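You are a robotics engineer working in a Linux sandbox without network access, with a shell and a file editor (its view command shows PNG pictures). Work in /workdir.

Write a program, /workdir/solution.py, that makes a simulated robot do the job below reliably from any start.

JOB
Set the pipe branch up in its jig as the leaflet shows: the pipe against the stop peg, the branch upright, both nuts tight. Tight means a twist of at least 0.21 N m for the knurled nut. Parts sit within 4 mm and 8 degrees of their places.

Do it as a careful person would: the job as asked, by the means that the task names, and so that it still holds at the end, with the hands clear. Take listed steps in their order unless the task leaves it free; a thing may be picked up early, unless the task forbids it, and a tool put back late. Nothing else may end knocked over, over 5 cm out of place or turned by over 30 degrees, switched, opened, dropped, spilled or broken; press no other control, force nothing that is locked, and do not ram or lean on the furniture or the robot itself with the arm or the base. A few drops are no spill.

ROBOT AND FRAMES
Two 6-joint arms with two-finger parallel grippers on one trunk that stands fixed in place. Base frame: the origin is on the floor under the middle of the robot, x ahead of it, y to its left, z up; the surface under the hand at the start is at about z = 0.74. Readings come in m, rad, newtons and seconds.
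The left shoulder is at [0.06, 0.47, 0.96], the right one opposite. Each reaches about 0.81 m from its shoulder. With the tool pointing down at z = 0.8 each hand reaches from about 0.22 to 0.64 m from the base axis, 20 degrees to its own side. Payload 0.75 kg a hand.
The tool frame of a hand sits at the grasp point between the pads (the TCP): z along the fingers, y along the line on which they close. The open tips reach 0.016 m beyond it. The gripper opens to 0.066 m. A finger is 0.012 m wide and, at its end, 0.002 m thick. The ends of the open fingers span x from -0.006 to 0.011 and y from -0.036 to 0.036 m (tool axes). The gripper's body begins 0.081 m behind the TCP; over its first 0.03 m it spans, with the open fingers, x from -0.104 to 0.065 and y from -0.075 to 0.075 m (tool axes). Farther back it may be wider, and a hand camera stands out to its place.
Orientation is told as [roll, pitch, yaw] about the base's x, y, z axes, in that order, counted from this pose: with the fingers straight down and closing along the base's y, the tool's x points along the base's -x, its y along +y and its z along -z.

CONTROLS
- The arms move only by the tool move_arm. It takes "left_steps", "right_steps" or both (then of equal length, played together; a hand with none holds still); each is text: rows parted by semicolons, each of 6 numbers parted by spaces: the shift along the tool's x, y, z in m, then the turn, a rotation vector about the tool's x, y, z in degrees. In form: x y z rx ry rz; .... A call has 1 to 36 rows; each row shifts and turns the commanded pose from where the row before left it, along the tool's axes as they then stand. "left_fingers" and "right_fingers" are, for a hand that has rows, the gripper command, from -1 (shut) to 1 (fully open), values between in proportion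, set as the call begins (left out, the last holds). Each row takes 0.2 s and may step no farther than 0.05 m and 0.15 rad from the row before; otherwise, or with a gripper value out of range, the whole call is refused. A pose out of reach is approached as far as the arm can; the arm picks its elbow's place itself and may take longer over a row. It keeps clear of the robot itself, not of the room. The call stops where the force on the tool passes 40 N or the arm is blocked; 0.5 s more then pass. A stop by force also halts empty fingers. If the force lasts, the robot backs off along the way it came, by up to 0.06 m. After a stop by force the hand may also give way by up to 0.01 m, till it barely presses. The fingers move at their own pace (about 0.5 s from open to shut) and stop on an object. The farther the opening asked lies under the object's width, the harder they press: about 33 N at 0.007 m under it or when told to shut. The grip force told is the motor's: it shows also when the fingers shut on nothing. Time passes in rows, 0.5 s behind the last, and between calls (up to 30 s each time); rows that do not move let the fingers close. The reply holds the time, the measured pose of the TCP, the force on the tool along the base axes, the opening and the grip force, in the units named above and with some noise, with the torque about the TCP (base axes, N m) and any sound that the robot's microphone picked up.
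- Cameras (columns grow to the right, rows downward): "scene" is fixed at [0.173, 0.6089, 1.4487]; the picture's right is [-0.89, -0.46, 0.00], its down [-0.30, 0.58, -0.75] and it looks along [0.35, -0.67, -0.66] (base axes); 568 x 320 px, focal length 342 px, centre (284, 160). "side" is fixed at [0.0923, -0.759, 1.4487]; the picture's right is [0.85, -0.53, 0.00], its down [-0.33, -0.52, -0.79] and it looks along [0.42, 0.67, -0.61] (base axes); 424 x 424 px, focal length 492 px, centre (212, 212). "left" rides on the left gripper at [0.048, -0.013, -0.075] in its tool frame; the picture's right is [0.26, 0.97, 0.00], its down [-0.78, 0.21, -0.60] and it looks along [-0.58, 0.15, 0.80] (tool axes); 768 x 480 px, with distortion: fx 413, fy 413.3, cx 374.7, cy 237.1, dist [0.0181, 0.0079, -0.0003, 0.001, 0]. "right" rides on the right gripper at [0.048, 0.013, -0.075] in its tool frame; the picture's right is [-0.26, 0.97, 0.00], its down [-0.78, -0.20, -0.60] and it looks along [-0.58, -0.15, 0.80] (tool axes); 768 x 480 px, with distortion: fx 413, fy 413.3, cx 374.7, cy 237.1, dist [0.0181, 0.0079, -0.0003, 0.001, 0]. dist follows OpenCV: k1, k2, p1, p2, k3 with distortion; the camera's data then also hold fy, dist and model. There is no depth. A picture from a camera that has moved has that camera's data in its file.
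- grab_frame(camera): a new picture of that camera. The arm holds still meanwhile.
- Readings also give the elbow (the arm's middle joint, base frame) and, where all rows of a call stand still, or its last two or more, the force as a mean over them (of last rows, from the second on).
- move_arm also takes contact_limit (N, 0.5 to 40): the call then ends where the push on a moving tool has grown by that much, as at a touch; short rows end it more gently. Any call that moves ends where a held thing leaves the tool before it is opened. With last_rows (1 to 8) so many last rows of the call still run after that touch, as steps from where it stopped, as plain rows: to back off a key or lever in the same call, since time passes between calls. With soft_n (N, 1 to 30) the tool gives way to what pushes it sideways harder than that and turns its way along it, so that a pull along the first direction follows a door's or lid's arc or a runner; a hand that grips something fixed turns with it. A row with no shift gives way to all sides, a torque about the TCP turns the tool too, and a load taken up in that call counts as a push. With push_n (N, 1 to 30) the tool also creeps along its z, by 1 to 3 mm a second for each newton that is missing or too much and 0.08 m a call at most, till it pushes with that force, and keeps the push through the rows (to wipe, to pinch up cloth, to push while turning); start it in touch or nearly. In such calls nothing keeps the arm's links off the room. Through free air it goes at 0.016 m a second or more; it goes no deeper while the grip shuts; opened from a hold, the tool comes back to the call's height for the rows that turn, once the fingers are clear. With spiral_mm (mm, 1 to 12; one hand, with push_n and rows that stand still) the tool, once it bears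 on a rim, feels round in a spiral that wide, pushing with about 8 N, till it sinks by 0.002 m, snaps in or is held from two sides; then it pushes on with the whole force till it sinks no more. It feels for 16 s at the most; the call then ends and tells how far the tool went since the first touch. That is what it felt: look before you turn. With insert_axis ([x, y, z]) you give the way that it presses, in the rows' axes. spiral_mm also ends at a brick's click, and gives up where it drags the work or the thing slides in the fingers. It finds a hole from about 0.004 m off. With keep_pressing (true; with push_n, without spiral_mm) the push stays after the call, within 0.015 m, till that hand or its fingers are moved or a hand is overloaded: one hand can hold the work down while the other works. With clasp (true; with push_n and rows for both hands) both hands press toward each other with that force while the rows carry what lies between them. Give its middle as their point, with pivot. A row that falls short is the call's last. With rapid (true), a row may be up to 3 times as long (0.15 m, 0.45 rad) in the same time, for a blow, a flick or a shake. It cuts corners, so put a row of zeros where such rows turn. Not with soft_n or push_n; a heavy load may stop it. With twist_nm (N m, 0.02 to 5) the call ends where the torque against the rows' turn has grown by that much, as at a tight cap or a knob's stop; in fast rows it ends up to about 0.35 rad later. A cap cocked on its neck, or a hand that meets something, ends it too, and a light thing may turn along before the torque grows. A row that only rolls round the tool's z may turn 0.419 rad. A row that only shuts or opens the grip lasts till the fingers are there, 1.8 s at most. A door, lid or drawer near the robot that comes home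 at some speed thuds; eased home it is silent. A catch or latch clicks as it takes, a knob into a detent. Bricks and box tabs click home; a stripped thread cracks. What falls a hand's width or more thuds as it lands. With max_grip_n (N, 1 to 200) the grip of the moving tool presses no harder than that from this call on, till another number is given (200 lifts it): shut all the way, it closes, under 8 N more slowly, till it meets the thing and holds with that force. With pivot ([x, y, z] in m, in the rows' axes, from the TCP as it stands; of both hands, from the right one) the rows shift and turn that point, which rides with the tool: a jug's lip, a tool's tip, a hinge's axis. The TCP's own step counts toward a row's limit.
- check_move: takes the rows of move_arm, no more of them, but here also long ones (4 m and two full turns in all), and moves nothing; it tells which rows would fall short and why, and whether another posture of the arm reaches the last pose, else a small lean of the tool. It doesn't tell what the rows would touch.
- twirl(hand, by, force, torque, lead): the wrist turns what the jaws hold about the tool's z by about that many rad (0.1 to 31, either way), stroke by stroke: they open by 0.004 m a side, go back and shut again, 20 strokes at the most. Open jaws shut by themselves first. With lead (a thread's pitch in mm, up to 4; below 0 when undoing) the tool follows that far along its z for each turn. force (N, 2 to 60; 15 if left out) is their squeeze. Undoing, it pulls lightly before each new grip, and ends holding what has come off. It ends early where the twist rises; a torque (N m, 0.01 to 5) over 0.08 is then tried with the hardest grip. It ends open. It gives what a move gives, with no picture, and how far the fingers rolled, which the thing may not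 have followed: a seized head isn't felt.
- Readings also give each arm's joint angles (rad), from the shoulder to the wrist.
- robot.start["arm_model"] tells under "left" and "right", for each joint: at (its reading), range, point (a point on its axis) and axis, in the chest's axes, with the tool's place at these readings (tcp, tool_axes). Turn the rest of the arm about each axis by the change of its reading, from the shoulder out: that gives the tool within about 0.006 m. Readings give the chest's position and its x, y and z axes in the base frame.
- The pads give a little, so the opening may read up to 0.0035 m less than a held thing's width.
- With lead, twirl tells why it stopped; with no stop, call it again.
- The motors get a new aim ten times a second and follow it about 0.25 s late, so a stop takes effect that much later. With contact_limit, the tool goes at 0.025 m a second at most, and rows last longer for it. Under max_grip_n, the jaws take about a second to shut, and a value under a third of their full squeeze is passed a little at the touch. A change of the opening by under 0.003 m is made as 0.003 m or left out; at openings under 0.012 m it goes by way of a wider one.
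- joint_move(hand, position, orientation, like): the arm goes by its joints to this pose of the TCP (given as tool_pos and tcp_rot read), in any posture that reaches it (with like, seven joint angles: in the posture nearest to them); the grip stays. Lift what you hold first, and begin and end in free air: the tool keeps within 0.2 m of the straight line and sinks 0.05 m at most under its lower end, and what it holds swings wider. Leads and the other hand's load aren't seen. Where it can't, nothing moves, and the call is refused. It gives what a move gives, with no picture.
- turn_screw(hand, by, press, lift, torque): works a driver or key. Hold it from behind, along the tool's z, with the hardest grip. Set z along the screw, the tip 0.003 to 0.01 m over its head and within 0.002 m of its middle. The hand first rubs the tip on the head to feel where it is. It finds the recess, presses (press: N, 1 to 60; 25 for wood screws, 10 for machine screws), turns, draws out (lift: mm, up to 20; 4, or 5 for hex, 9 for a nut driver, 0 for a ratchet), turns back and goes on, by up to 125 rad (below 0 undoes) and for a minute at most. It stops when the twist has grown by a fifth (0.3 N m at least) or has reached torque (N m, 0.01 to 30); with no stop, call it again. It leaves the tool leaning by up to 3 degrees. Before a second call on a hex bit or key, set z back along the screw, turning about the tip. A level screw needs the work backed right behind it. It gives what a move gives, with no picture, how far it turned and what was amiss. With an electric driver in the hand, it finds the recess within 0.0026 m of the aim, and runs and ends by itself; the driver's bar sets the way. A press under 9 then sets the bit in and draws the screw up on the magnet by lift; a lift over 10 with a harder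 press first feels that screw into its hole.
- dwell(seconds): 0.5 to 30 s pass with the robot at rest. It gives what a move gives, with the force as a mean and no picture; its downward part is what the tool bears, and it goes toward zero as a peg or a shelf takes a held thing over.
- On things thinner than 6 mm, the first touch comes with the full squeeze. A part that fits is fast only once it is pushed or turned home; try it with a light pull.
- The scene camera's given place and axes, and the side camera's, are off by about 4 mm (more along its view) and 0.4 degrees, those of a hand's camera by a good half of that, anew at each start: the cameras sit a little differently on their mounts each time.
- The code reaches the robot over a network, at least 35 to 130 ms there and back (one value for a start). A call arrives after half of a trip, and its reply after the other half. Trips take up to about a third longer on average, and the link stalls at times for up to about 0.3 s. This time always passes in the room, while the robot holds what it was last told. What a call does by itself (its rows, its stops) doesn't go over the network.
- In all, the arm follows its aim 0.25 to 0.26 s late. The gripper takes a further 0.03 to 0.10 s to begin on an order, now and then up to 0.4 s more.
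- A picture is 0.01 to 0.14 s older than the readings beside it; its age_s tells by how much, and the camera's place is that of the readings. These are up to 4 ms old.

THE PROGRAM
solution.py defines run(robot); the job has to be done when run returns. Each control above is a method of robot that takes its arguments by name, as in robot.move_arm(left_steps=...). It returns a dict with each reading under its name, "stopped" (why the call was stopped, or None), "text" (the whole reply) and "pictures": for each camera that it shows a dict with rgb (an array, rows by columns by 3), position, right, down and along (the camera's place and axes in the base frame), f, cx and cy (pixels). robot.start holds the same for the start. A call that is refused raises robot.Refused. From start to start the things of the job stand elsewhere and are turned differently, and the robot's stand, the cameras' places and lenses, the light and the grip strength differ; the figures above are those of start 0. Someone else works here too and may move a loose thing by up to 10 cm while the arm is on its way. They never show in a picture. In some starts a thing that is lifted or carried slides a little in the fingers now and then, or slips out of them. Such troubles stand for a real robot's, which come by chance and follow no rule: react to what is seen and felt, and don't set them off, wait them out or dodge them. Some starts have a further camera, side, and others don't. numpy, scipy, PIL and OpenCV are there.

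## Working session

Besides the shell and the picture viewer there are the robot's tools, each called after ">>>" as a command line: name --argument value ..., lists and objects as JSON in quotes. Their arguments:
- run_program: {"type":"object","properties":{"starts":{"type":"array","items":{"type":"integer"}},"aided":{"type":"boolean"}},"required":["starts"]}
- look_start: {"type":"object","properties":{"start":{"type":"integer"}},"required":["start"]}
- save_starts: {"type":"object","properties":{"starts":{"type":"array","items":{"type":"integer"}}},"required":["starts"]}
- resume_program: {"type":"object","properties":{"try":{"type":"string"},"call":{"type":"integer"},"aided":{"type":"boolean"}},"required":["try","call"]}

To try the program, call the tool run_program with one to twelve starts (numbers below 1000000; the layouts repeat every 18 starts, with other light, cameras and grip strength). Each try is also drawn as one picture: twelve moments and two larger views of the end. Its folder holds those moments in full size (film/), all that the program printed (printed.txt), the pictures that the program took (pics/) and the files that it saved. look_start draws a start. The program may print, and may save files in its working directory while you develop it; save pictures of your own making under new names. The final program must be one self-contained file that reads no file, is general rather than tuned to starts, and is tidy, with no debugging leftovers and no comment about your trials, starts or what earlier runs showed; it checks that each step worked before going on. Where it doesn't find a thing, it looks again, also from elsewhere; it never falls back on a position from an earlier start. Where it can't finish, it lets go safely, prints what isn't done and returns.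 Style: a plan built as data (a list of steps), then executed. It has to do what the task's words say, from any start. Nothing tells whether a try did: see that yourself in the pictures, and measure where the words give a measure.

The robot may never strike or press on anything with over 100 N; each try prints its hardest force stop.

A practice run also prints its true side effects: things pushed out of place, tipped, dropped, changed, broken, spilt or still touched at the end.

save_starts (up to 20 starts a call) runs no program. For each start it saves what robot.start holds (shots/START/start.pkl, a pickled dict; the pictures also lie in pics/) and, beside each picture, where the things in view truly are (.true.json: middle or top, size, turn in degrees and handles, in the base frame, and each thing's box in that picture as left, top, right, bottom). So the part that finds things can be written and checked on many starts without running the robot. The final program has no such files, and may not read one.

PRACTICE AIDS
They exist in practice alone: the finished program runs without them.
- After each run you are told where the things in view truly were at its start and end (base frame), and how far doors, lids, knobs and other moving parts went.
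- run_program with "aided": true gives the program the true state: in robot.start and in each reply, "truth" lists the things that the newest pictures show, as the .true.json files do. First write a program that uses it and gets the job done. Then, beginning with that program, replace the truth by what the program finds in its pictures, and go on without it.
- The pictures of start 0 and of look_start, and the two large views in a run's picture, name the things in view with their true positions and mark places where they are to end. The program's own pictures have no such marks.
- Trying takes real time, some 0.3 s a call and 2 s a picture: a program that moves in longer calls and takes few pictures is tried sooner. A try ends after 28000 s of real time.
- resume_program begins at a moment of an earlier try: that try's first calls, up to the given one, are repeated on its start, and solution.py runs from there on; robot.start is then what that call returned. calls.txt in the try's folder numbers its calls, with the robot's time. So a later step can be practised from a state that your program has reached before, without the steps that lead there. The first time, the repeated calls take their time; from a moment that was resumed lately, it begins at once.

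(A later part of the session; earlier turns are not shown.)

View /workdir/runs/002_start1/pics/000_right.png

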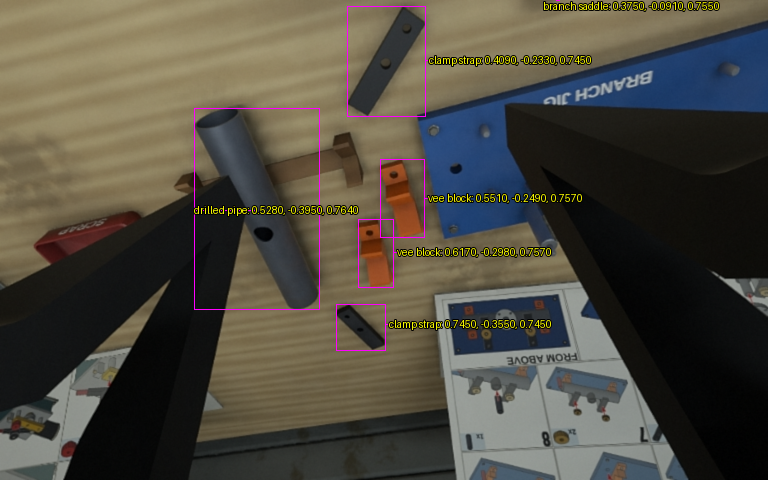

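View /workdir/v/scene1.png

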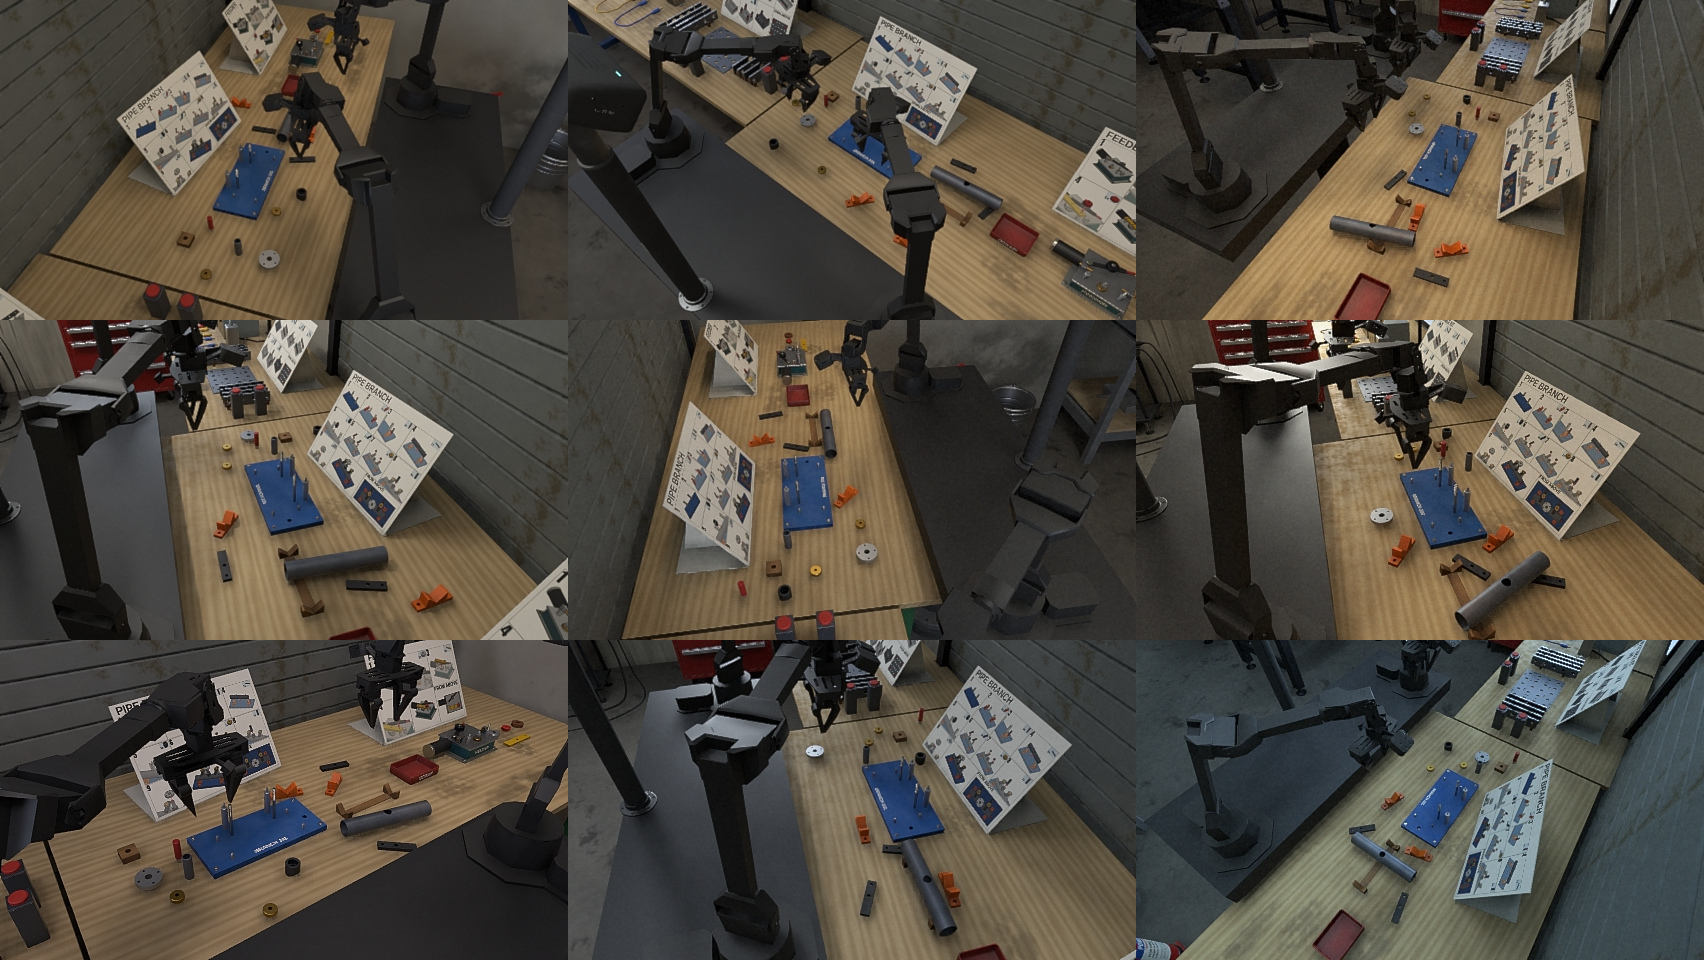

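View /workdir/v/side1.png

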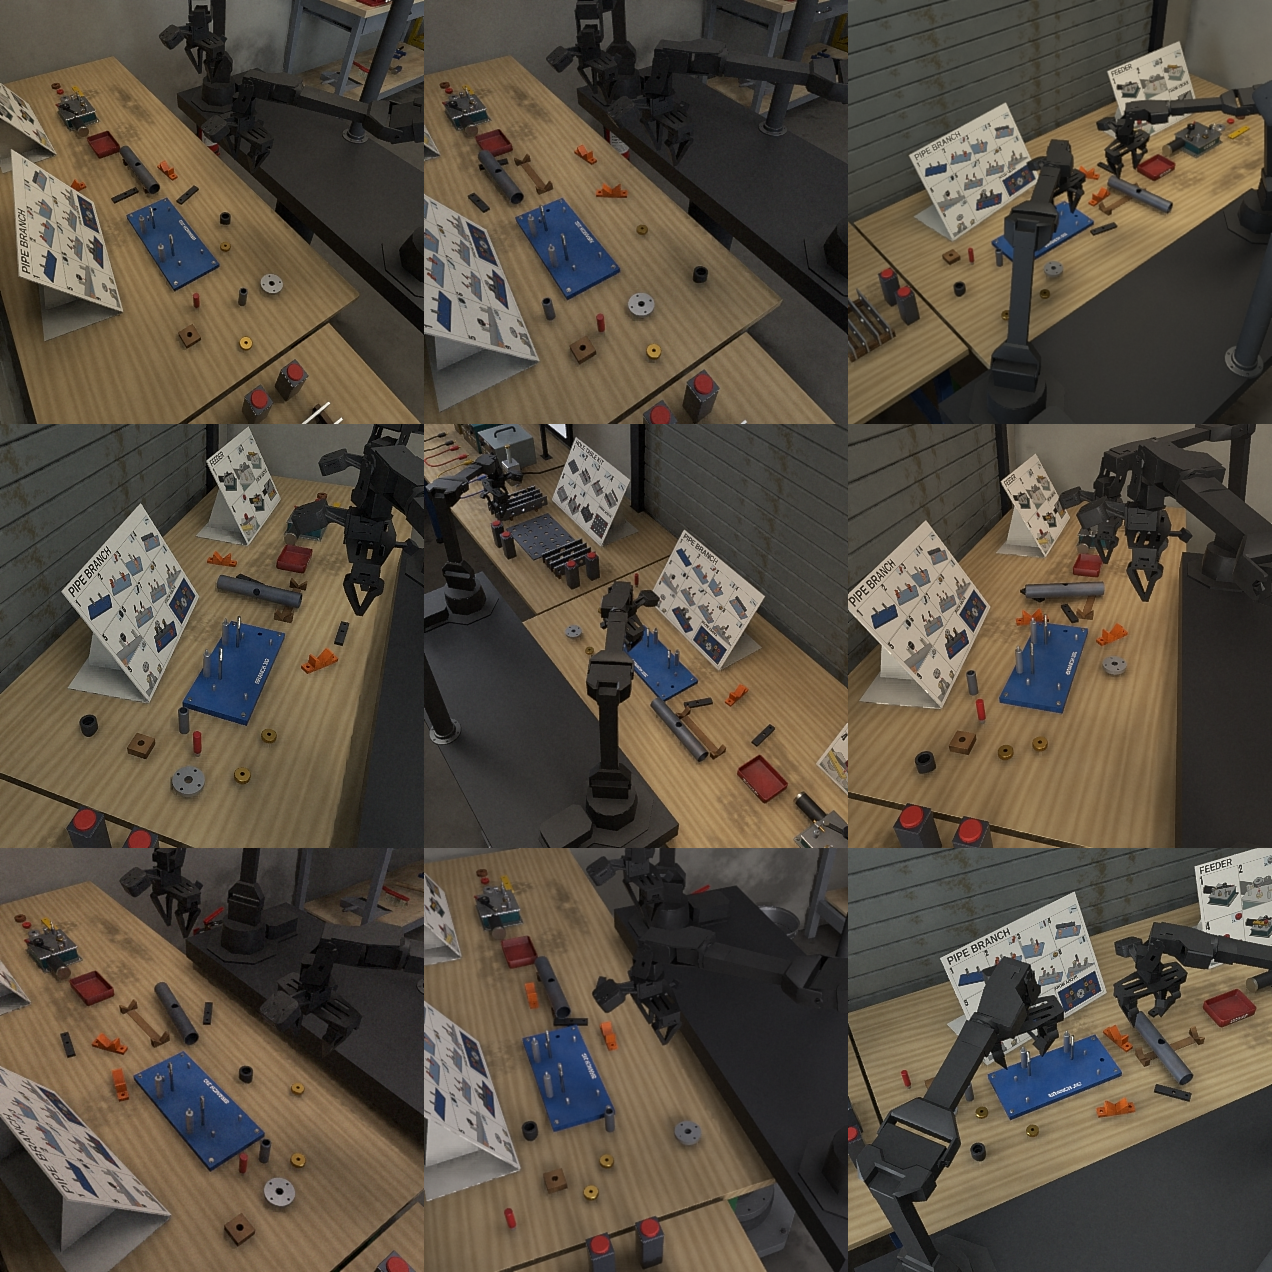

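```bash
cd /workdir; python3 - <<'E'
import json,glob,pickle
for i in range(18):
    th={}
    for f in sorted(glob.glob(f'shots/{i}/pics/*.true.json')):
        for t in json.load(open(f))['things']:
            th[(t['name'],tuple(t['centre']))]=t
    s=pickle.load(open(f'shots/{i}/start.pkl','rb'))
    print(i,list(s['pictures']),s['left_tool_pos'],s['right_tool_pos'],s['chest position'],s['arm_model']['left']['point'][0])
    for k,t in sorted(th.items()):
        print('   ',t['name'],t['centre'],t['yaw'],t['tilt'],t['size'] if i==0 else '', [x for x in t if x not in ('name','centre','size','yaw','tilt','foot_top_z','box')])
E
```

```text
0 ['scene', 'right', 'left', 'side'] [0.2791, 0.0786, 1.0773] [0.2812, -0.2149, 1.1243] [0.0, -0.0, 0.9599] [0.06, 0.47, -0.0481]
    branch saddle [0.39, -0.118, 0.755] -84.0 0 [0.034, 0.034, 0.03] []
    clamp strap [0.289, -0.27, 0.745] -141.0 0 [0.022, 0.091, 0.01] []
    clamp strap [0.525, -0.308, 0.745] -27.0 0 [0.022, 0.091, 0.01] []
    drilled pipe [0.507, -0.358, 0.771] -85.0 5 [0.24, 0.042, 0.042] []
    knurled nut [0.389, 0.272, 0.748] 98.0 0 [0.03, 0.03, 0.016] []
    knurled nut [0.41, 0.182, 0.748] -35.0 0 [0.03, 0.03, 0.016] []
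    pipe flange [0.494, 0.18, 0.749] -118.0 0 [0.058, 0.058, 0.018] []
    short branch pipe [0.623, 0.05, 0.77] -110.0 0 [0.021, 0.021, 0.06] []
    stop peg [0.59, 0.288, 0.771] -12.0 0 [0.016, 0.016, 0.062] []
    vee block [0.588, -0.186, 0.757] 160.0 0 [0.024, 0.092, 0.034] []
    vee block [0.603, -0.404, 0.757] 170.0 0 [0.024, 0.092, 0.034] []
1 ['scene', 'right', 'left', 'side'] [0.3479, 0.0704, 1.0374] [0.3517, -0.227, 1.0505] [-0.0001, 0.0001, 0.9602] [0.06, 0.47, -0.0481]
    branch saddle [0.375, -0.091, 0.755] 123.0 0  []
    clamp strap [0.409, -0.233, 0.745] 43.0 0  []
    clamp strap [0.745, -0.355, 0.745] 107.0 0  []
    drilled pipe [0.528, -0.395, 0.764] 177.0 1  []
    knurled nut [0.328, 0.083, 0.748] -126.0 0  []
    knurled nut [0.418, 0.072, 0.748] -117.0 0  []
    pipe flange [0.716, 0.25, 0.749] -57.0 0  []
    short branch pipe [0.639, 0.135, 0.77] 176.0 0  []
    stop peg [0.584, 0.23, 0.771] 8.0 0  []
    vee block [0.551, -0.249, 0.757] -87.0 0  []
    vee block [0.617, -0.298, 0.757] -93.0 0  []
2 ['scene', 'right', 'left', 'side'] [0.3486, 0.0615, 0.9974] [0.3426, -0.2403, 1.0864] [0.0001, -0.0001, 0.9599] [0.06, 0.47, -0.048]
    branch saddle [0.409, 0.002, 0.755] -28.0 0  []
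    clamp strap [0.427, -0.316, 0.745] -91.0 0  []
    clamp strap [0.576, -0.238, 0.745] 92.0 0  []
    drilled pipe [0.486, -0.325, 0.774] -90.0 0  []
    knurled nut [0.552, 0.238, 0.748] 58.0 0  []
    knurled nut [0.58, 0.338, 0.748] 41.0 0  []
    pipe flange [0.331, 0.214, 0.749] 2.0 0  []
    short branch pipe [0.678, 0.207, 0.77] 10.0 0  []
    stop peg [0.608, 0.263, 0.771] -173.0 0  []
    vee block [0.392, -0.4, 0.757] 162.0 0  []
    vee block [0.566, -0.351, 0.757] 152.0 0  []
3 ['scene', 'right', 'left', 'side'] [0.3254, 0.1401, 1.0615] [0.3171, -0.1577, 1.0979] [0.0001, 0.0, 0.96] [0.06, 0.47, -0.048]
    branch saddle [0.67, 0.157, 0.755] 113.0 0  []
    clamp strap [0.345, -0.061, 0.745] -152.0 0  []
    clamp strap [0.549, -0.205, 0.745] -116.0 0  []
    drilled pipe [0.486, -0.325, 0.774] -90.0 0  []
    knurled nut [0.335, 0.191, 0.748] 147.0 0  []
    knurled nut [0.546, 0.297, 0.748] 138.0 0  []
    pipe flange [0.394, 0.072, 0.749] -162.0 0  []
    short branch pipe [0.537, 0.222, 0.77] 113.0 0  []
    stop peg [0.589, 0.177, 0.771] 38.0 0  []
    vee block [0.376, -0.185, 0.757] -84.0 0  []
    vee block [0.688, -0.276, 0.757] -105.0 0  []
4 ['scene', 'right', 'left', 'side'] [0.3361, 0.1112, 0.9978] [0.3699, -0.1948, 1.0337] [-0.0, 0.0002, 0.96] [0.06, 0.47, -0.0481]
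    branch saddle [0.52, 0.267, 0.755] -113.0 0  []
    clamp strap [0.65, -0.156, 0.745] -6.0 0  []
    clamp strap [0.715, -0.442, 0.745] 7.0 0  []
    drilled pipe [0.399, -0.197, 0.761] -94.0 0  []
    knurled nut [0.348, 0.286, 0.748] -87.0 0  []
    knurled nut [0.578, 0.314, 0.748] 175.0 0  []
    pipe flange [0.369, 0.103, 0.749] -81.0 0  []
    scrap tray [0.531, -0.5, 0.754] -90.0 0  []
    short branch pipe [0.647, 0.13, 0.77] 41.0 0  []
    stop peg [0.582, 0.249, 0.771] 114.0 0  []
    vee block [0.583, -0.326, 0.757] -111.0 0  []
    vee block [0.721, -0.332, 0.757] 16.0 0  []
5 ['scene', 'right', 'left', 'side'] [0.3887, 0.3296, 1.0714] [0.2789, -0.0796, 1.0656] [0.0001, -0.0, 0.96] [0.06, 0.47, -0.048]
    branch saddle [0.313, 0.221, 0.755] 92.0 0  []
    clamp strap [0.555, -0.311, 0.745] 27.0 0  []
    clamp strap [0.714, -0.251, 0.745] -94.0 0  []
    drilled pipe [0.459, -0.285, 0.767] -10.0 4  []
    knurled nut [0.407, 0.176, 0.748] -159.0 0  []
    knurled nut [0.597, 0.27, 0.748] 94.0 0  []
    pipe flange [0.472, 0.383, 0.749] 149.0 0  []
    short branch pipe [0.546, 0.273, 0.77] 128.0 0  []
    square tube leg [0.515, 0.54, 0.795] -90.0 0  []
    square tube leg [0.605, 0.54, 0.795] -90.0 0  []
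    stop peg [0.641, 0.269, 0.771] 131.0 0  []
    vee block [0.32, 0.022, 0.757] -1.0 0  []
    vee block [0.405, 0.036, 0.757] 174.0 0  []
6 ['scene', 'right', 'left', 'side'] [0.3384, 0.1055, 1.0313] [0.3055, -0.1792, 1.1262] [0.0, 0.0001, 0.9598] [0.06, 0.47, -0.048]
    branch saddle [0.654, 0.151, 0.755] -167.0 0  []
    clamp strap [0.616, -0.361, 0.745] 68.0 0  []
    clamp strap [0.667, -0.277, 0.745] 60.0 0  []
    drilled pipe [0.44, -0.422, 0.762] 91.0 10  []
    knurled nut [0.329, 0.047, 0.748] 135.0 0  []
    knurled nut [0.52, 0.316, 0.748] 11.0 0  []
    pipe flange [0.398, 0.078, 0.749] 82.0 0  []
    short branch pipe [0.495, 0.227, 0.77] 47.0 0  []
    stop peg [0.556, 0.192, 0.771] -25.0 0  []
    vee block [0.398, -0.052, 0.757] 118.0 0  []
    vee block [0.424, -0.202, 0.757] -101.0 0  []
7 ['scene', 'right', 'left', 'side'] [0.3439, 0.6947, 0.9829] [0.3084, -0.1734, 1.1096] [0.0, 0.0002, 0.96] [0.06, 0.47, -0.0481]
    branch saddle [0.601, 0.098, 0.755] 156.0 0  []
    clamp strap [0.346, -0.4, 0.745] 89.0 0  []
    clamp strap [0.517, -0.352, 0.745] 87.0 0  []
    cross rib [0.52, 0.548, 0.769] 0.0 0  []
    cross rib [0.52, 0.616, 0.769] 0.0 0  []
    drilled pipe [0.434, -0.427, 0.767] 173.0 8  []
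    knurled nut [0.26, 0.009, 0.748] 145.0 0  []
    knurled nut [0.344, 0.257, 0.748] -133.0 0  []
    pipe flange [0.695, 0.186, 0.749] -71.0 0  []
    short apron [0.52, 0.582, 0.769] 0.0 0  []
    short branch pipe [0.59, -0.003, 0.77] 105.0 0  []
    square tube leg [0.345, 0.745, 0.795] -90.0 0  []
    square tube leg [0.345, 0.835, 0.795] -90.0 0  []
    stop peg [0.505, 0.195, 0.771] 85.0 0  []
    vee block [0.338, -0.061, 0.757] 12.0 0  []
    vee block [0.587, -0.27, 0.757] 18.0 0  []
8 ['scene', 'right', 'left', 'side'] [0.2607, 0.1275, 1.096] [0.272, -0.0999, 1.0787] [-0.0001, -0.0, 0.9602] [0.06, 0.47, -0.048]
    branch saddle [0.397, 0.226, 0.755] -29.0 0  []
    clamp strap [0.341, -0.168, 0.745] -88.0 0  []
    clamp strap [0.755, -0.335, 0.745] -5.0 0  []
    drilled pipe [0.495, -0.364, 0.764] 19.0 0  []
    knurled nut [0.327, 0.066, 0.748] -97.0 0  []
    knurled nut [0.49, 0.36, 0.748] 43.0 0  []
    pipe flange [0.575, 0.373, 0.749] 116.0 0  []
    short branch pipe [0.505, 0.281, 0.77] 56.0 0  []
    stop peg [0.546, 0.215, 0.771] -43.0 0  []
    vee block [0.348, -0.049, 0.757] 145.0 0  []
    vee block [0.682, -0.307, 0.757] -173.0 0  []
9 ['scene', 'right', 'left', 'side'] [0.3462, 0.0743, 1.0209] [0.2961, -0.1946, 1.1196] [-0.0001, 0.0001, 0.96] [0.06, 0.47, -0.048]
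    branch saddle [0.356, 0.016, 0.755] -130.0 0  []
    clamp strap [0.395, -0.147, 0.745] -71.0 0  []
    clamp strap [0.571, -0.259, 0.745] 93.0 0  []
    drilled pipe [0.486, -0.325, 0.774] -90.0 0  []
    knurled nut [0.414, 0.102, 0.748] 143.0 0  []
    knurled nut [0.534, 0.364, 0.748] -65.0 0  []
    pipe flange [0.382, 0.273, 0.749] -68.0 0  []
    short branch pipe [0.475, 0.269, 0.77] -104.0 0  []
    stop peg [0.581, 0.216, 0.771] 95.0 0  []
    vee block [0.398, -0.288, 0.757] -173.0 0  []
    vee block [0.712, -0.378, 0.757] 95.0 0  []
10 ['scene', 'right', 'left', 'side'] [0.3314, 0.1256, 1.0353] [0.3195, -0.1532, 1.037] [-0.0001, -0.0001, 0.9601] [0.06, 0.47, -0.0481]
    branch saddle [0.317, 0.269, 0.755] -109.0 0  []
    clamp strap [0.57, -0.449, 0.745] -101.0 0  []
    clamp strap [0.669, -0.294, 0.745] -170.0 0  []
    drilled pipe [0.58, -0.35, 0.767] -87.0 3  []
    knurled nut [0.343, 0.065, 0.748] 130.0 0  []
    knurled nut [0.519, 0.36, 0.748] 132.0 0  []
    pipe flange [0.479, 0.257, 0.749] 33.0 0  []
    short branch pipe [0.656, 0.162, 0.77] 156.0 0  []
    stop peg [0.582, 0.258, 0.771] -36.0 0  []
    vee block [0.304, -0.32, 0.757] -170.0 0  []
    vee block [0.33, -0.11, 0.757] 53.0 0  []
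11 ['scene', 'right', 'left', 'side'] [0.3448, 0.0793, 0.9967] [0.3695, -0.1945, 0.9988] [0.0001, 0.0001, 0.9599] [0.06, 0.47, -0.048]
    branch saddle [0.503, 0.334, 0.755] -140.0 0  []
    clamp strap [0.423, -0.17, 0.745] -14.0 0  []
    clamp strap [0.653, -0.423, 0.745] -85.0 0  []
    drilled pipe [0.456, -0.375, 0.764] -170.0 23  []
    knurled nut [0.33, 0.161, 0.748] -159.0 0  []
    knurled nut [0.34, 0.29, 0.748] 35.0 0  []
    pipe flange [0.387, 0.078, 0.749] -151.0 0  []
    short branch pipe [0.519, 0.179, 0.77] -177.0 0  []
    stop peg [0.577, 0.24, 0.771] -172.0 0  []
    vee block [0.547, -0.273, 0.757] 6.0 0  []
    vee block [0.675, -0.334, 0.757] -58.0 0  []
12 ['scene', 'right', 'left', 'side'] [0.2604, 0.1285, 1.0873] [0.2644, -0.1187, 1.0871] [-0.0001, 0.0002, 0.96] [0.06, 0.47, -0.048]
    branch saddle [0.705, 0.272, 0.755] 18.0 0  []
    clamp strap [0.281, -0.233, 0.745] 179.0 0  []
    clamp strap [0.574, -0.384, 0.745] -110.0 0  []
    drilled pipe [0.529, -0.316, 0.763] 176.0 68  []
    knurled nut [0.362, 0.162, 0.748] 105.0 0  []
    knurled nut [0.382, 0.269, 0.748] 178.0 0  []
    pipe flange [0.468, 0.317, 0.749] 35.0 0  []
    short branch pipe [0.527, 0.203, 0.77] -25.0 0  []
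    stop peg [0.479, 0.249, 0.771] 95.0 0  []
    vee block [0.311, -0.097, 0.757] 140.0 0  []
    vee block [0.692, -0.461, 0.757] 95.0 0  []
13 ['scene', 'right', 'left', 'side'] [0.3226, 0.7191, 0.9848] [0.3209, -0.1499, 1.0307] [0.0001, 0.0, 0.9599] [0.06, 0.47, -0.0481]
    branch saddle [0.559, 0.308, 0.755] -80.0 0  []
    clamp strap [0.504, -0.282, 0.745] 68.0 0  []
    clamp strap [0.592, -0.489, 0.745] -80.0 0  []
    cross rib [0.52, 0.548, 0.769] 0.0 0  []
    cross rib [0.52, 0.616, 0.769] 0.0 0  []
    drilled pipe [0.386, -0.332, 0.761] 89.0 0  []
    knurled nut [0.334, 0.104, 0.748] 44.0 0  []
    knurled nut [0.476, 0.249, 0.748] -106.0 0  []
    pipe flange [0.333, 0.21, 0.749] 139.0 0  []
    short apron [0.52, 0.582, 0.769] 0.0 0  []
    short branch pipe [0.545, 0.149, 0.77] 33.0 0  []
    square tube leg [0.345, 0.745, 0.795] -90.0 0  []
    square tube leg [0.345, 0.835, 0.795] -90.0 0  []
    stop peg [0.661, 0.295, 0.771] 53.0 0  []
    vee block [0.361, -0.013, 0.757] 133.0 0  []
    vee block [0.624, -0.329, 0.757] -80.0 0  []
14 ['scene', 'right', 'left', 'side'] [0.279, 0.0799, 1.0654] [0.3709, -0.191, 0.9992] [-0.0, -0.0, 0.96] [0.06, 0.47, -0.048]
    branch saddle [0.631, 0.291, 0.755] -57.0 0  []
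    clamp strap [0.482, -0.295, 0.745] -147.0 0  []
    clamp strap [0.618, -0.372, 0.745] -120.0 0  []
    drilled pipe [0.517, -0.387, 0.768] 22.0 3  []
    knurled nut [0.436, 0.195, 0.748] -63.0 0  []
    knurled nut [0.495, 0.23, 0.748] 36.0 0  []
    pipe flange [0.324, -0.079, 0.749] 73.0 0  []
    short branch pipe [0.625, 0.078, 0.77] -18.0 0  []
    stop peg [0.572, 0.158, 0.771] -7.0 0  []
    vee block [0.346, -0.206, 0.757] 138.0 0  []
    vee block [0.578, -0.235, 0.757] -64.0 0  []
15 ['scene', 'right', 'left', 'side'] [0.3483, 0.0608, 0.9969] [0.3616, -0.3543, 1.0438] [-0.0, 0.0001, 0.9599] [0.06, 0.47, -0.048]
    branch saddle [0.339, -0.11, 0.755] -175.0 0  []
    clamp strap [0.268, -0.361, 0.745] -40.0 0  []
    clamp strap [0.635, -0.471, 0.745] 168.0 0  []
    drilled pipe [0.348, -0.403, 0.761] 77.0 0  []
    knurled nut [0.267, -0.006, 0.748] -132.0 0  []
    knurled nut [0.402, 0.134, 0.748] -101.0 0  []
    pipe flange [0.481, 0.165, 0.749] 142.0 0  []
    scrap tray [0.481, -0.65, 0.754] -90.0 0  []
    short branch pipe [0.451, 0.086, 0.77] -36.0 0  []
    square tube leg [0.465, 0.39, 0.795] -90.0 0  []
    square tube leg [0.555, 0.39, 0.795] -90.0 0  []
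    stop peg [0.507, 0.086, 0.771] 106.0 0  []
    vee block [0.552, -0.401, 0.757] -147.0 0  []
    vee block [0.593, -0.265, 0.757] 162.0 0  []
16 ['scene', 'right', 'left', 'side'] [0.3324, 0.1224, 0.9986] [0.2606, -0.1281, 1.0955] [0.0, -0.0003, 0.9601] [0.06, 0.47, -0.0481]
    branch saddle [0.605, 0.086, 0.755] -14.0 0  []
    clamp strap [0.303, -0.359, 0.745] -28.0 0  []
    clamp strap [0.421, -0.244, 0.745] 70.0 0  []
    drilled pipe [0.436, -0.375, 0.774] -90.0 0  []
    knurled nut [0.473, 0.217, 0.748] -17.0 0  []
    knurled nut [0.526, 0.279, 0.748] 89.0 0  []
    pipe flange [0.285, 0.209, 0.749] -32.0 0  []
    short branch pipe [0.437, 0.13, 0.77] -129.0 0  []
    square tube leg [0.465, 0.44, 0.795] -90.0 0  []
    square tube leg [0.555, 0.44, 0.795] -90.0 0  []
    stop peg [0.688, 0.295, 0.771] -173.0 0  []
    vee block [0.346, -0.153, 0.757] 176.0 0  []
    vee block [0.494, -0.385, 0.757] -5.0 0  []
17 ['scene', 'right', 'left', 'side'] [0.288, 0.207, 1.1248] [0.3388, -0.1032, 1.0397] [-0.0, 0.0, 0.96] [0.06, 0.47, -0.0481]
    branch saddle [0.356, 0.297, 0.755] 98.0 0  []
    clamp strap [0.308, -0.2, 0.745] 135.0 0  []
    clamp strap [0.574, -0.338, 0.745] 15.0 0  []
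    drilled pipe [0.437, -0.244, 0.764] 0.0 0  []
    knurled nut [0.356, 0.161, 0.748] -9.0 0  []
    knurled nut [0.457, 0.249, 0.748] -104.0 0  []
    pipe flange [0.5, 0.326, 0.749] -173.0 0  []
    short branch pipe [0.517, 0.258, 0.77] 67.0 0  []
    stop peg [0.617, 0.385, 0.771] -80.0 0  []
    vee block [0.325, -0.047, 0.757] 164.0 0  []
    vee block [0.523, -0.166, 0.757] -76.0 0  []
```

```bash
cd /workdir; mkdir -p dev; cat > dev/geo.py <<'E'
import numpy as np, cv2, json, pickle
from scipy.spatial.transform import Rotation as Rot
def loadcam(path):
    c=json.load(open(path.replace('.png','.json')))
    c={k:(np.array(v) if isinstance(v,list) else v) for k,v in c.items()}
    c['rgb']=cv2.imread(path)[:,:,::-1].copy()
    return c
def K(c): return np.array([[c['f'],0,c['cx']],[0,c.get('fy',c['f']),c['cy']],[0,0,1]])
def D(c): return np.array(c.get('dist',np.zeros(5)),float)
def Rc(c): return np.array([c['right'],c['down'],c['along']]).T
def ray(c,uv):
    p=cv2.undistortPoints(np.array(uv,float).reshape(-1,1,2),K(c),D(c)).reshape(-1,2)
    return np.c_[p,np.ones(len(p))]@Rc(c).T
def onplane(c,uv,z):
    r=ray(c,uv); return c['position']+r*((z-c['position'][2])/r[:,2:3])
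def proj(c,P):
    Q=(np.array(P,float).reshape(-1,3)-c['position'])@Rc(c)
    return cv2.projectPoints(Q,np.zeros(3),np.zeros(3),K(c),D(c))[0].reshape(-1,2)
def tri(obs):
    A=np.zeros((3,3));b=np.zeros(3)
    for c,uv in obs:
        r=ray(c,uv)[0];r/=np.linalg.norm(r);M=np.eye(3)-np.outer(r,r);A+=M;b+=M@c['position']
    return np.linalg.solve(A,b)
E
python3 - <<'E'
import sys;sys.path.insert(0,'dev')
from geo import *
a=loadcam('shots/0/pics/000_scene.png');b=loadcam('shots/0/pics/000_side.png')
for u,v in [((132,99),(278,62)),((236,41),(417,140)),((275,124),(327,268)),((195,195),(222,165))]:
    print(tri([(a,u),(b,v)]))
for u,v in [((248,203),(165,192)),((299,221),(132,209)),((337,147),(201,297))]:
    print(onplane(a,u,0.755),onplane(b,v,0.755))
E
```

```text
[0.84428811 0.13340515 1.00979227]
[ 0.82489268 -0.29485752  1.00682358]
[ 0.67456215 -0.27293016  0.74196171]
[0.69422716 0.148022   0.75807703]
[[0.54782367 0.104001   0.755     ]] [[0.51621582 0.12574354 0.755     ]]
[[0.39904933 0.09538841 0.755     ]] [[0.41950401 0.1064508  0.755     ]]
[[ 0.42204594 -0.2344249   0.755     ]] [[ 0.41334993 -0.21212258  0.755     ]]
```

```bash
cd /workdir; cat > solution.py <<'E'
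import numpy as np, pickle
from scipy.spatial.transform import Rotation as Rot
R0=np.diag([-1.,1,-1])
def pose(r,h):
    return np.array(r[h+'_tool_pos'],float), Rot.from_euler('xyz',r[h+'_tcp_rot']).as_matrix()@R0
def rows(p,R,p1,R1,step=0.04,ang=0.13):
    rv=Rot.from_matrix(R.T@R1).as_rotvec()
    n=max(1,int(np.ceil(max(np.linalg.norm(p1-p)/step,np.linalg.norm(rv)/ang))))
    out=[];Rk=R
    for k in range(n):
        d=Rk.T@(p1-p)/n
        out.append(' '.join('%.5f'%v for v in list(d)+list(np.degrees(rv/n))))
        Rk=Rk@Rot.from_rotvec(rv/n).as_matrix()
    return '; '.join(out)
def E(r,p,y): return Rot.from_euler('xyz',[r,p,y],degrees=True).as_matrix()@R0
def run(robot):
    cmd={h:pose(robot.start,h) for h in('left','right')}
    def go(h,p1,R1,**k):
        p1=np.array(p1,float)
        r=robot.move_arm(**{h+'_steps':rows(*cmd[h],p1,R1)},**k)
        cmd[h]=(p1,R1)
        p,R=pose(r,h)
        print(h,p1,'err',np.round((p-p1)*1000,1),np.round(np.degrees(Rot.from_matrix(R@R1.T).as_rotvec()),2),r[h+'_force'],r['stopped'],list(r['pictures']))
        return r
    r=go('left',[0.3,0.3,1.05],E(0,0,0)); print(r['text']); print({k:v for k,v in r.items() if k not in('pictures','text')})
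    for p,e in [([0.55,-0.15,0.97],(0,-25,0)),([0.58,-0.05,0.97],(0,-25,0)),([0.56,0.03,0.97],(0,-25,0)),([0.55,-0.15,0.90],(0,-25,0)),([0.55,-0.05,0.90],(0,-25,0)),([0.55,0.03,0.90],(0,-25,0)),
                ([0.45,-0.05,0.92],(0,25,0)),([0.43,-0.12,0.86],(0,20,0)),([0.43,0.0,0.86],(0,20,0)),([0.36,-0.05,0.82],(0,-20,0))]:
        go('right',p,E(*e))
        g=robot.grab_frame(camera='right')
    print(g['text'], list(g))
E
```

```text
(no output)
```

>>> run_program --starts '[0]' --aided true

```text
start 0: the program ran to its end; ended at 17 s after 21 calls; force stops 0; side effects: none; picture: runs/003_start0/film.png
truly, at the start (base frame, m): vee block middle [0.588, -0.186, 0.757], turned 160.0 degrees; clamp strap middle [0.525, -0.308, 0.745], turned -27.0 degrees; vee block middle [0.603, -0.404, 0.757], turned 170.0 degrees; clamp strap middle [0.289, -0.27, 0.745], turned -141.0 degrees; drilled pipe middle [0.507, -0.358, 0.771], turned -85.0 degrees; stop peg middle [0.59, 0.288, 0.771], turned -12.0 degrees; branch saddle middle [0.39, -0.118, 0.755], turned -84.0 degrees; short branch pipe middle [0.623, 0.05, 0.77], turned -110.0 degrees; pipe flange middle [0.494, 0.18, 0.749], turned -118.0 degrees; knurled nut middle [0.41, 0.182, 0.748], turned -35.0 degrees; knurled nut middle [0.389, 0.272, 0.748], turned 98.0 degrees
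truly, at the end (base frame, m): vee block middle [0.588, -0.186, 0.757], turned 160.0 degrees; clamp strap middle [0.525, -0.308, 0.745], turned -27.0 degrees; vee block middle [0.603, -0.404, 0.757], turned 170.0 degrees; clamp strap middle [0.289, -0.27, 0.745], turned -141.0 degrees; drilled pipe middle [0.507, -0.358, 0.771], turned -85.0 degrees; stop peg middle [0.59, 0.288, 0.771], turned -12.0 degrees; branch saddle middle [0.369, -0.033, 0.755], turned -84.0 degrees; short branch pipe middle [0.623, 0.05, 0.77], turned -110.0 degrees; pipe flange middle [0.494, 0.18, 0.749], turned -118.0 degrees; knurled nut middle [0.41, 0.182, 0.748], turned -35.0 degrees; knurled nut middle [0.389, 0.272, 0.748], turned 98.0 degrees; square tube leg middle [0.465, 0.44, 0.795], turned -90.0 degrees; square tube leg middle [0.555, 0.44, 0.795], turned -90.0 degrees; short apron middle [0.52, 0.514, 0.769], turned 0.0 degrees; leaflet middle [0.781, -0.07, 0.873], turned -94.0 degrees; cross rib middle [0.52, 0.548, 0.769], turned 0.0 degrees
0.062], 'yaw': -12.0, 'tilt': 0, 'foot_top_z': [0.74, 0.802]}, {'name': 'branch saddle', 'centre': [0.39, -0.118, 0.755], 'size': [0.034, 0.034, 0.03], 'yaw': -84.0, 'tilt': 0, 'foot_top_z': [0.74, 0.77]}, {'name': 'short branch pipe', 'centre': [0.623, 0.05, 0.77], 'size': [0.021, 0.021, 0.06], 'yaw': -110.0, 'tilt': 0, 'foot_top_z': [0.74, 0.8]}, {'name': 'pipe flange', 'centre': [0.494, 0.18, 0.749], 'size': [0.058, 0.058, 0.018], 'yaw': -118.0, 'tilt': 0, 'foot_top_z': [0.74, 0.758]}, {'name': 'knurled nut', 'centre': [0.41, 0.182, 0.748], 'size': [0.03, 0.03, 0.016], 'yaw': -35.0, 'tilt': 0, 'foot_top_z': [0.74, 0.756]}, {'name': 'knurled nut', 'centre': [0.389, 0.272, 0.748], 'size': [0.03, 0.03, 0.016], 'yaw': 98.0, 'tilt': 0, 'foot_top_z':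 [0.74, 0.756]}, {'name': 'square tube leg', 'centre': [0.465, 0.44, 0.795], 'size': [0.04, 0.04, 0.11], 'yaw': -90.0, 'tilt': 0, 'foot_top_z': [0.74, 0.85]}, {'name': 'square tube leg', 'centre': [0.555, 0.44, 0.795], 'size': [0.04, 0.04, 0.11], 'yaw': -90.0, 'tilt': 0, 'foot_top_z': [0.74, 0.85]}, {'name': 'short apron', 'centre': [0.52, 0.514, 0.769], 'size': [0.185, 0.004, 0.05], 'yaw': 0.0, 'tilt': 0, 'foot_top_z': [0.744, 0.794]}, {'name': 'cross rib', 'centre': [0.52, 0.548, 0.769], 'size': [0.185, 0.004, 0.05], 'yaw': 0.0, 'tilt': 0, 'foot_top_z': [0.744, 0.794]}, {'name': 'short apron', 'centre': [0.52, 0.582, 0.769], 'size': [0.185, 0.004, 0.05], 'yaw': 0.0, 'tilt': 0, 'foot_top_z': [0.744, 0.794]}]}
right [ 0.55 -0.15  0.97] err [-3.2 -1.   0.4] [ 0.    0.82 -0.11] [-4.4, -3.7, -1.6] None []
right [ 0.58 -0.05  0.97] err [-11.2 -36.3  -7.9] [-0.52  0.88 -0.12] [-4.0, -2.9, -0.6] None []
right [0.56 0.03 0.97] err [   8.6 -112.6   -0.6] [0.26 0.08 0.12] [-3.9, -3.6, -1.0] None []
right [ 0.55 -0.15  0.9 ] err [   4.9 -110.5  -20.8] [-0.73  1.91 -0.21] [6.0, 3.5, -0.8] None []
right [ 0.55 -0.05  0.9 ] err [   4.8 -114.2   -1. ] [0.36 0.13 0.05] [-4.7, -3.7, -0.7] None []
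right [0.55 0.03 0.9 ] err [   6.2 -114.1    0. ] [0.16 0.08 0.19] [-6.1, -5.2, -1.4] None []
right [ 0.45 -0.05  0.92] err [   9.2 -110.     1.1] [ 0.26 -0.76  0.11] [-1.8, -1.4, -0.2] None []
right [ 0.43 -0.12  0.86] err [   4.6 -110.4  -16.4] [-0.53  2.   -0.08] [4.7, 3.1, -1.4] None []
right [0.43 0.   0.86] err [   9.  -114.1   -1.3] [ 0.22 -0.29  0.04] [-5.8, -4.2, -0.6] None []
right [ 0.36 -0.05  0.82] err [   7.3 -114.2  -13.5] [-1.3   1.32 -0.34] [2.2, 3.5, -3.2] None []
taken ['stopped', 'text', 'taken', 'truth', 'pictures']
```

```bash
cd /workdir; ls runs/003_start0 runs/003_start0/pics runs/003_start0/film; cat runs/003_start0/calls.txt | cut -c1-200 | head; head -c 2500 runs/003_start0/printed.txt
```

```text
runs/003_start0:
calls.txt
film
film.png
pics
printed.txt
solution.py

runs/003_start0/film:
00_0s.png
01_0s.png
02_5s.png
03_5s.png
04_5s.png
05_10s.png
06_10s.png
07_17s.png
08_17s.png
09_17s.png
10_17s.png
11_17s.png

runs/003_start0/pics:
000_left.json
000_left.png
000_right.json
000_right.png
000_scene.json
000_scene.png
000_side.json
000_side.png
003_right.json
003_right.png
006_right.json
006_right.png
008_right.json
008_right.png
010_right.json
010_right.png
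012_right.json
012_right.png
014_right.json
014_right.png
017_right.json
017_right.png
019_right.json
019_right.png
021_right.json
021_right.png
024_right.json
024_right.png
1 1.8 s move_arm
2 4.0 s move_arm
3 4.0 s grab_frame
4 5.3 s move_arm
5 5.4 s grab_frame
6 6.2 s move_arm
7 6.2 s grab_frame
8 8.0 s move_arm
9 8.1 s grab_frame
10 9.3 s move_arm
left [0.3  0.3  1.05] err [ 1.3 -3.  -0.6] [ 0.11  0.69 -0.  ] [3.0, -3.1, 2.0] None []
time: 1.8
left_tool_pos: [0.3013, 0.297, 1.0494]
left_tcp_rot: [0.002, 0.012, 0.0]
left_force: [3.0, -3.1, 2.0]
left_moment: [0.07, 0.03, 0.03]
left_gripper_width: 0.066
left_finger_force: 0.0
left_joint angles: [0.618, -0.195, 0.0, 1.822, 0.007, 1.527, 0.616]
left_elbow: [0.0601, 0.4702, 1.2659]
right_tool_pos: [0.281, -0.215, 1.1242]
right_tcp_rot: [-0.005, 0.003, 0.002]
right_force: [0.1, 0.8, 1.8]
right_moment: [-0.1, 0.04, -0.03]
right_gripper_width: 0.066
right_finger_force: 0.0
right_joint angles: [0.857, -0.047, 0.0, 1.412, -0.002, 1.784, 0.853]
right_elbow: [0.09, -0.4358, 1.2619]
left joints allow a turn about the tool's z of: [3.665, -2.443]
chest position: [0.0, -0.0, 0.9599]
chest axes: [[1.0, 0.0, 0.0], [0.0, 1.0, 0.0], [0.0, 0.0, 1.0]]
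{'stopped': None, 'time': 1.8, 'left_tool_pos': [0.3013, 0.297, 1.0494], 'left_tcp_rot': [0.002, 0.012, 0.0], 'left_force': [3.0, -3.1, 2.0], 'left_moment': [0.07, 0.03, 0.03], 'left_gripper_width': 0.066, 'left_finger_force': 0.0, 'left_joint angles': [0.618, -0.195, 0.0, 1.822, 0.007, 1.527, 0.616], 'left_elbow': [0.0601, 0.4702, 1.2659], 'right_tool_pos': [0.281, -0.215, 1.1242], 'right_tcp_rot': [-0.005, 0.003, 0.002], 'right_force': [0.1, 0.8, 1.8], 'right_moment': [-0.1, 0.04, -0.03], 'right_gripper_width': 0.066, 'right_finger_force': 0.0, 'right_joint angles': [0.857, -0.047, 0.0, 1.412, -0.002, 1.784, 0.853], 'right_elbow': [0.09, -0.4358, 1.2619], "left joints allow a turn about the tool's z of": [3.665, -2.443], 'chest position': [0.0, -0.0, 0.9599], 'chest axes': [[1.0, 0.0, 0.0], [0.0, 1.0, 0.0], [0.0, 0.0, 1.0]], 'truth': [{'name': 'vee block', 'centre': [0.588, -0.186, 0.757], 'size': [0.024, 0.092, 0.034], 'yaw': 160.0, 'tilt': 0, 'foot_top_z': [0.74, 0.774]}, {'name': 'clamp strap', 'centre': [0.525, -0.308, 0.745], 'size': [0.022, 0.091, 0.01], 'yaw': -27.0, 'tilt': 0, 'foot_top_z': [0.74, 0.75]}, {'name': 'vee block', 'centre': [0.603, -0.404, 0.757], 'size': [0.024, 0.092, 0.034], 'yaw': 170.0, 'tilt': 0, 'foot_top_z': [0.74, 0.774]}, {'name': 'clamp strap', 'centre': [0.289, -0.27, 0.745], 'size': [0.022, 0.091, 0.01], 'yaw': -141.0, 'tilt': 0, 'foot_top_z': [0.74, 0.75]}, {'name': 'drilled pipe', 'centre': [0.507, -0.358, 0.771], 'size': [0.24, 0.042, 0.042], 'yaw': -85.0, 'tilt': 5, 'foot_top_z': [0.739, 0.802]}, {'name': 'stop peg', 'centre': [0.59, 0.288, 0.771], 'size': [0.016, 0.016, 0.062], 'yaw'
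```

View /workdir/runs/003_start0/film.png

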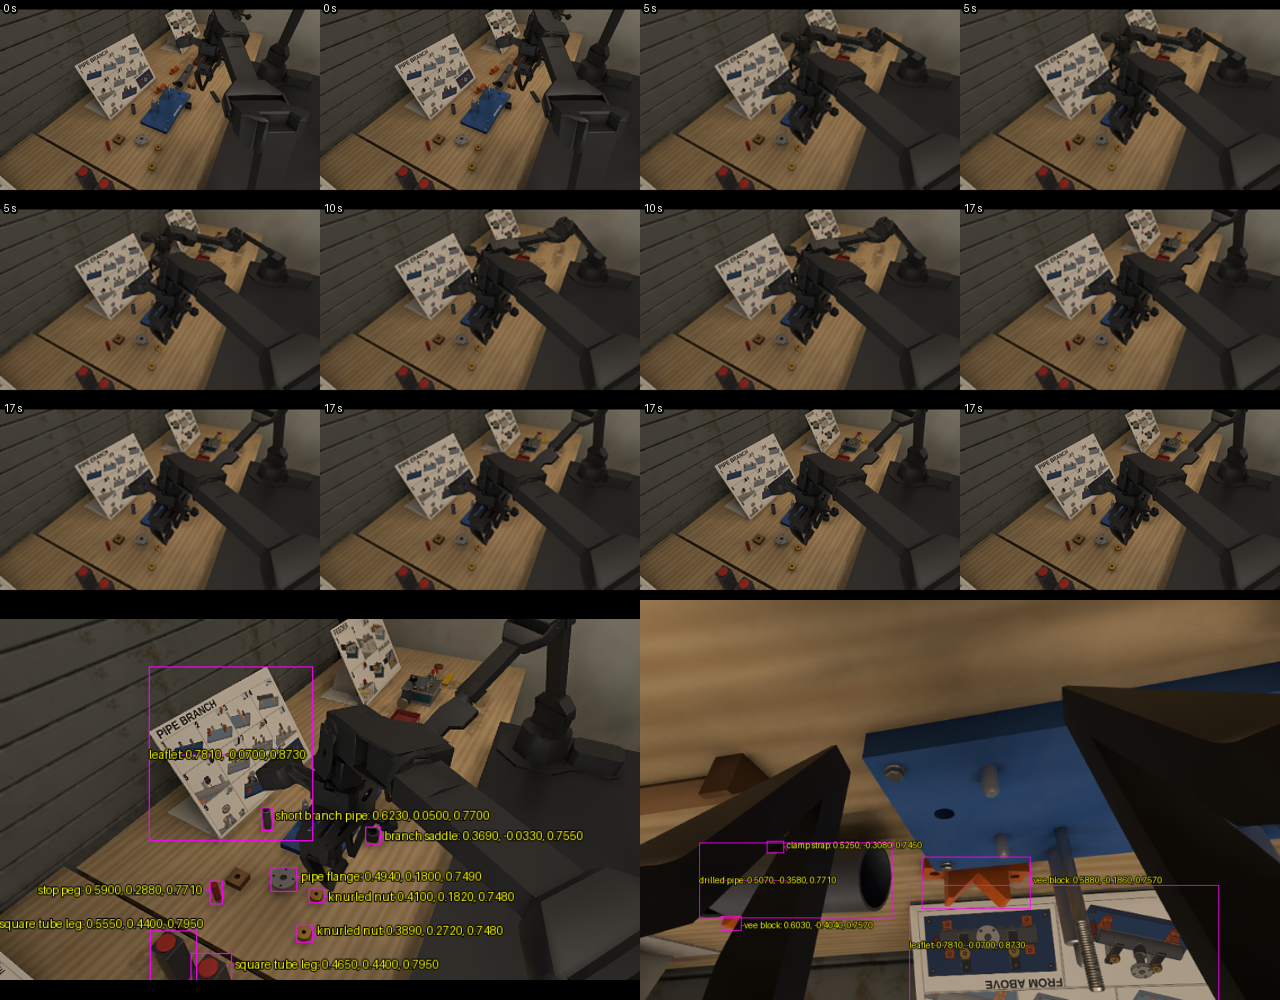

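```bash
cd /workdir; python3 - <<'E'
import cv2,numpy as np
ims=[cv2.imread(f'runs/003_start0/pics/{n:03d}_right.png')[::-1,::-1] for n in (3,6,8,10,12,14)]
cv2.imwrite('v/a.png',np.vstack([np.hstack(ims[2*r:2*r+2]) for r in range(3)]))
E
```

```text
(no output)
```

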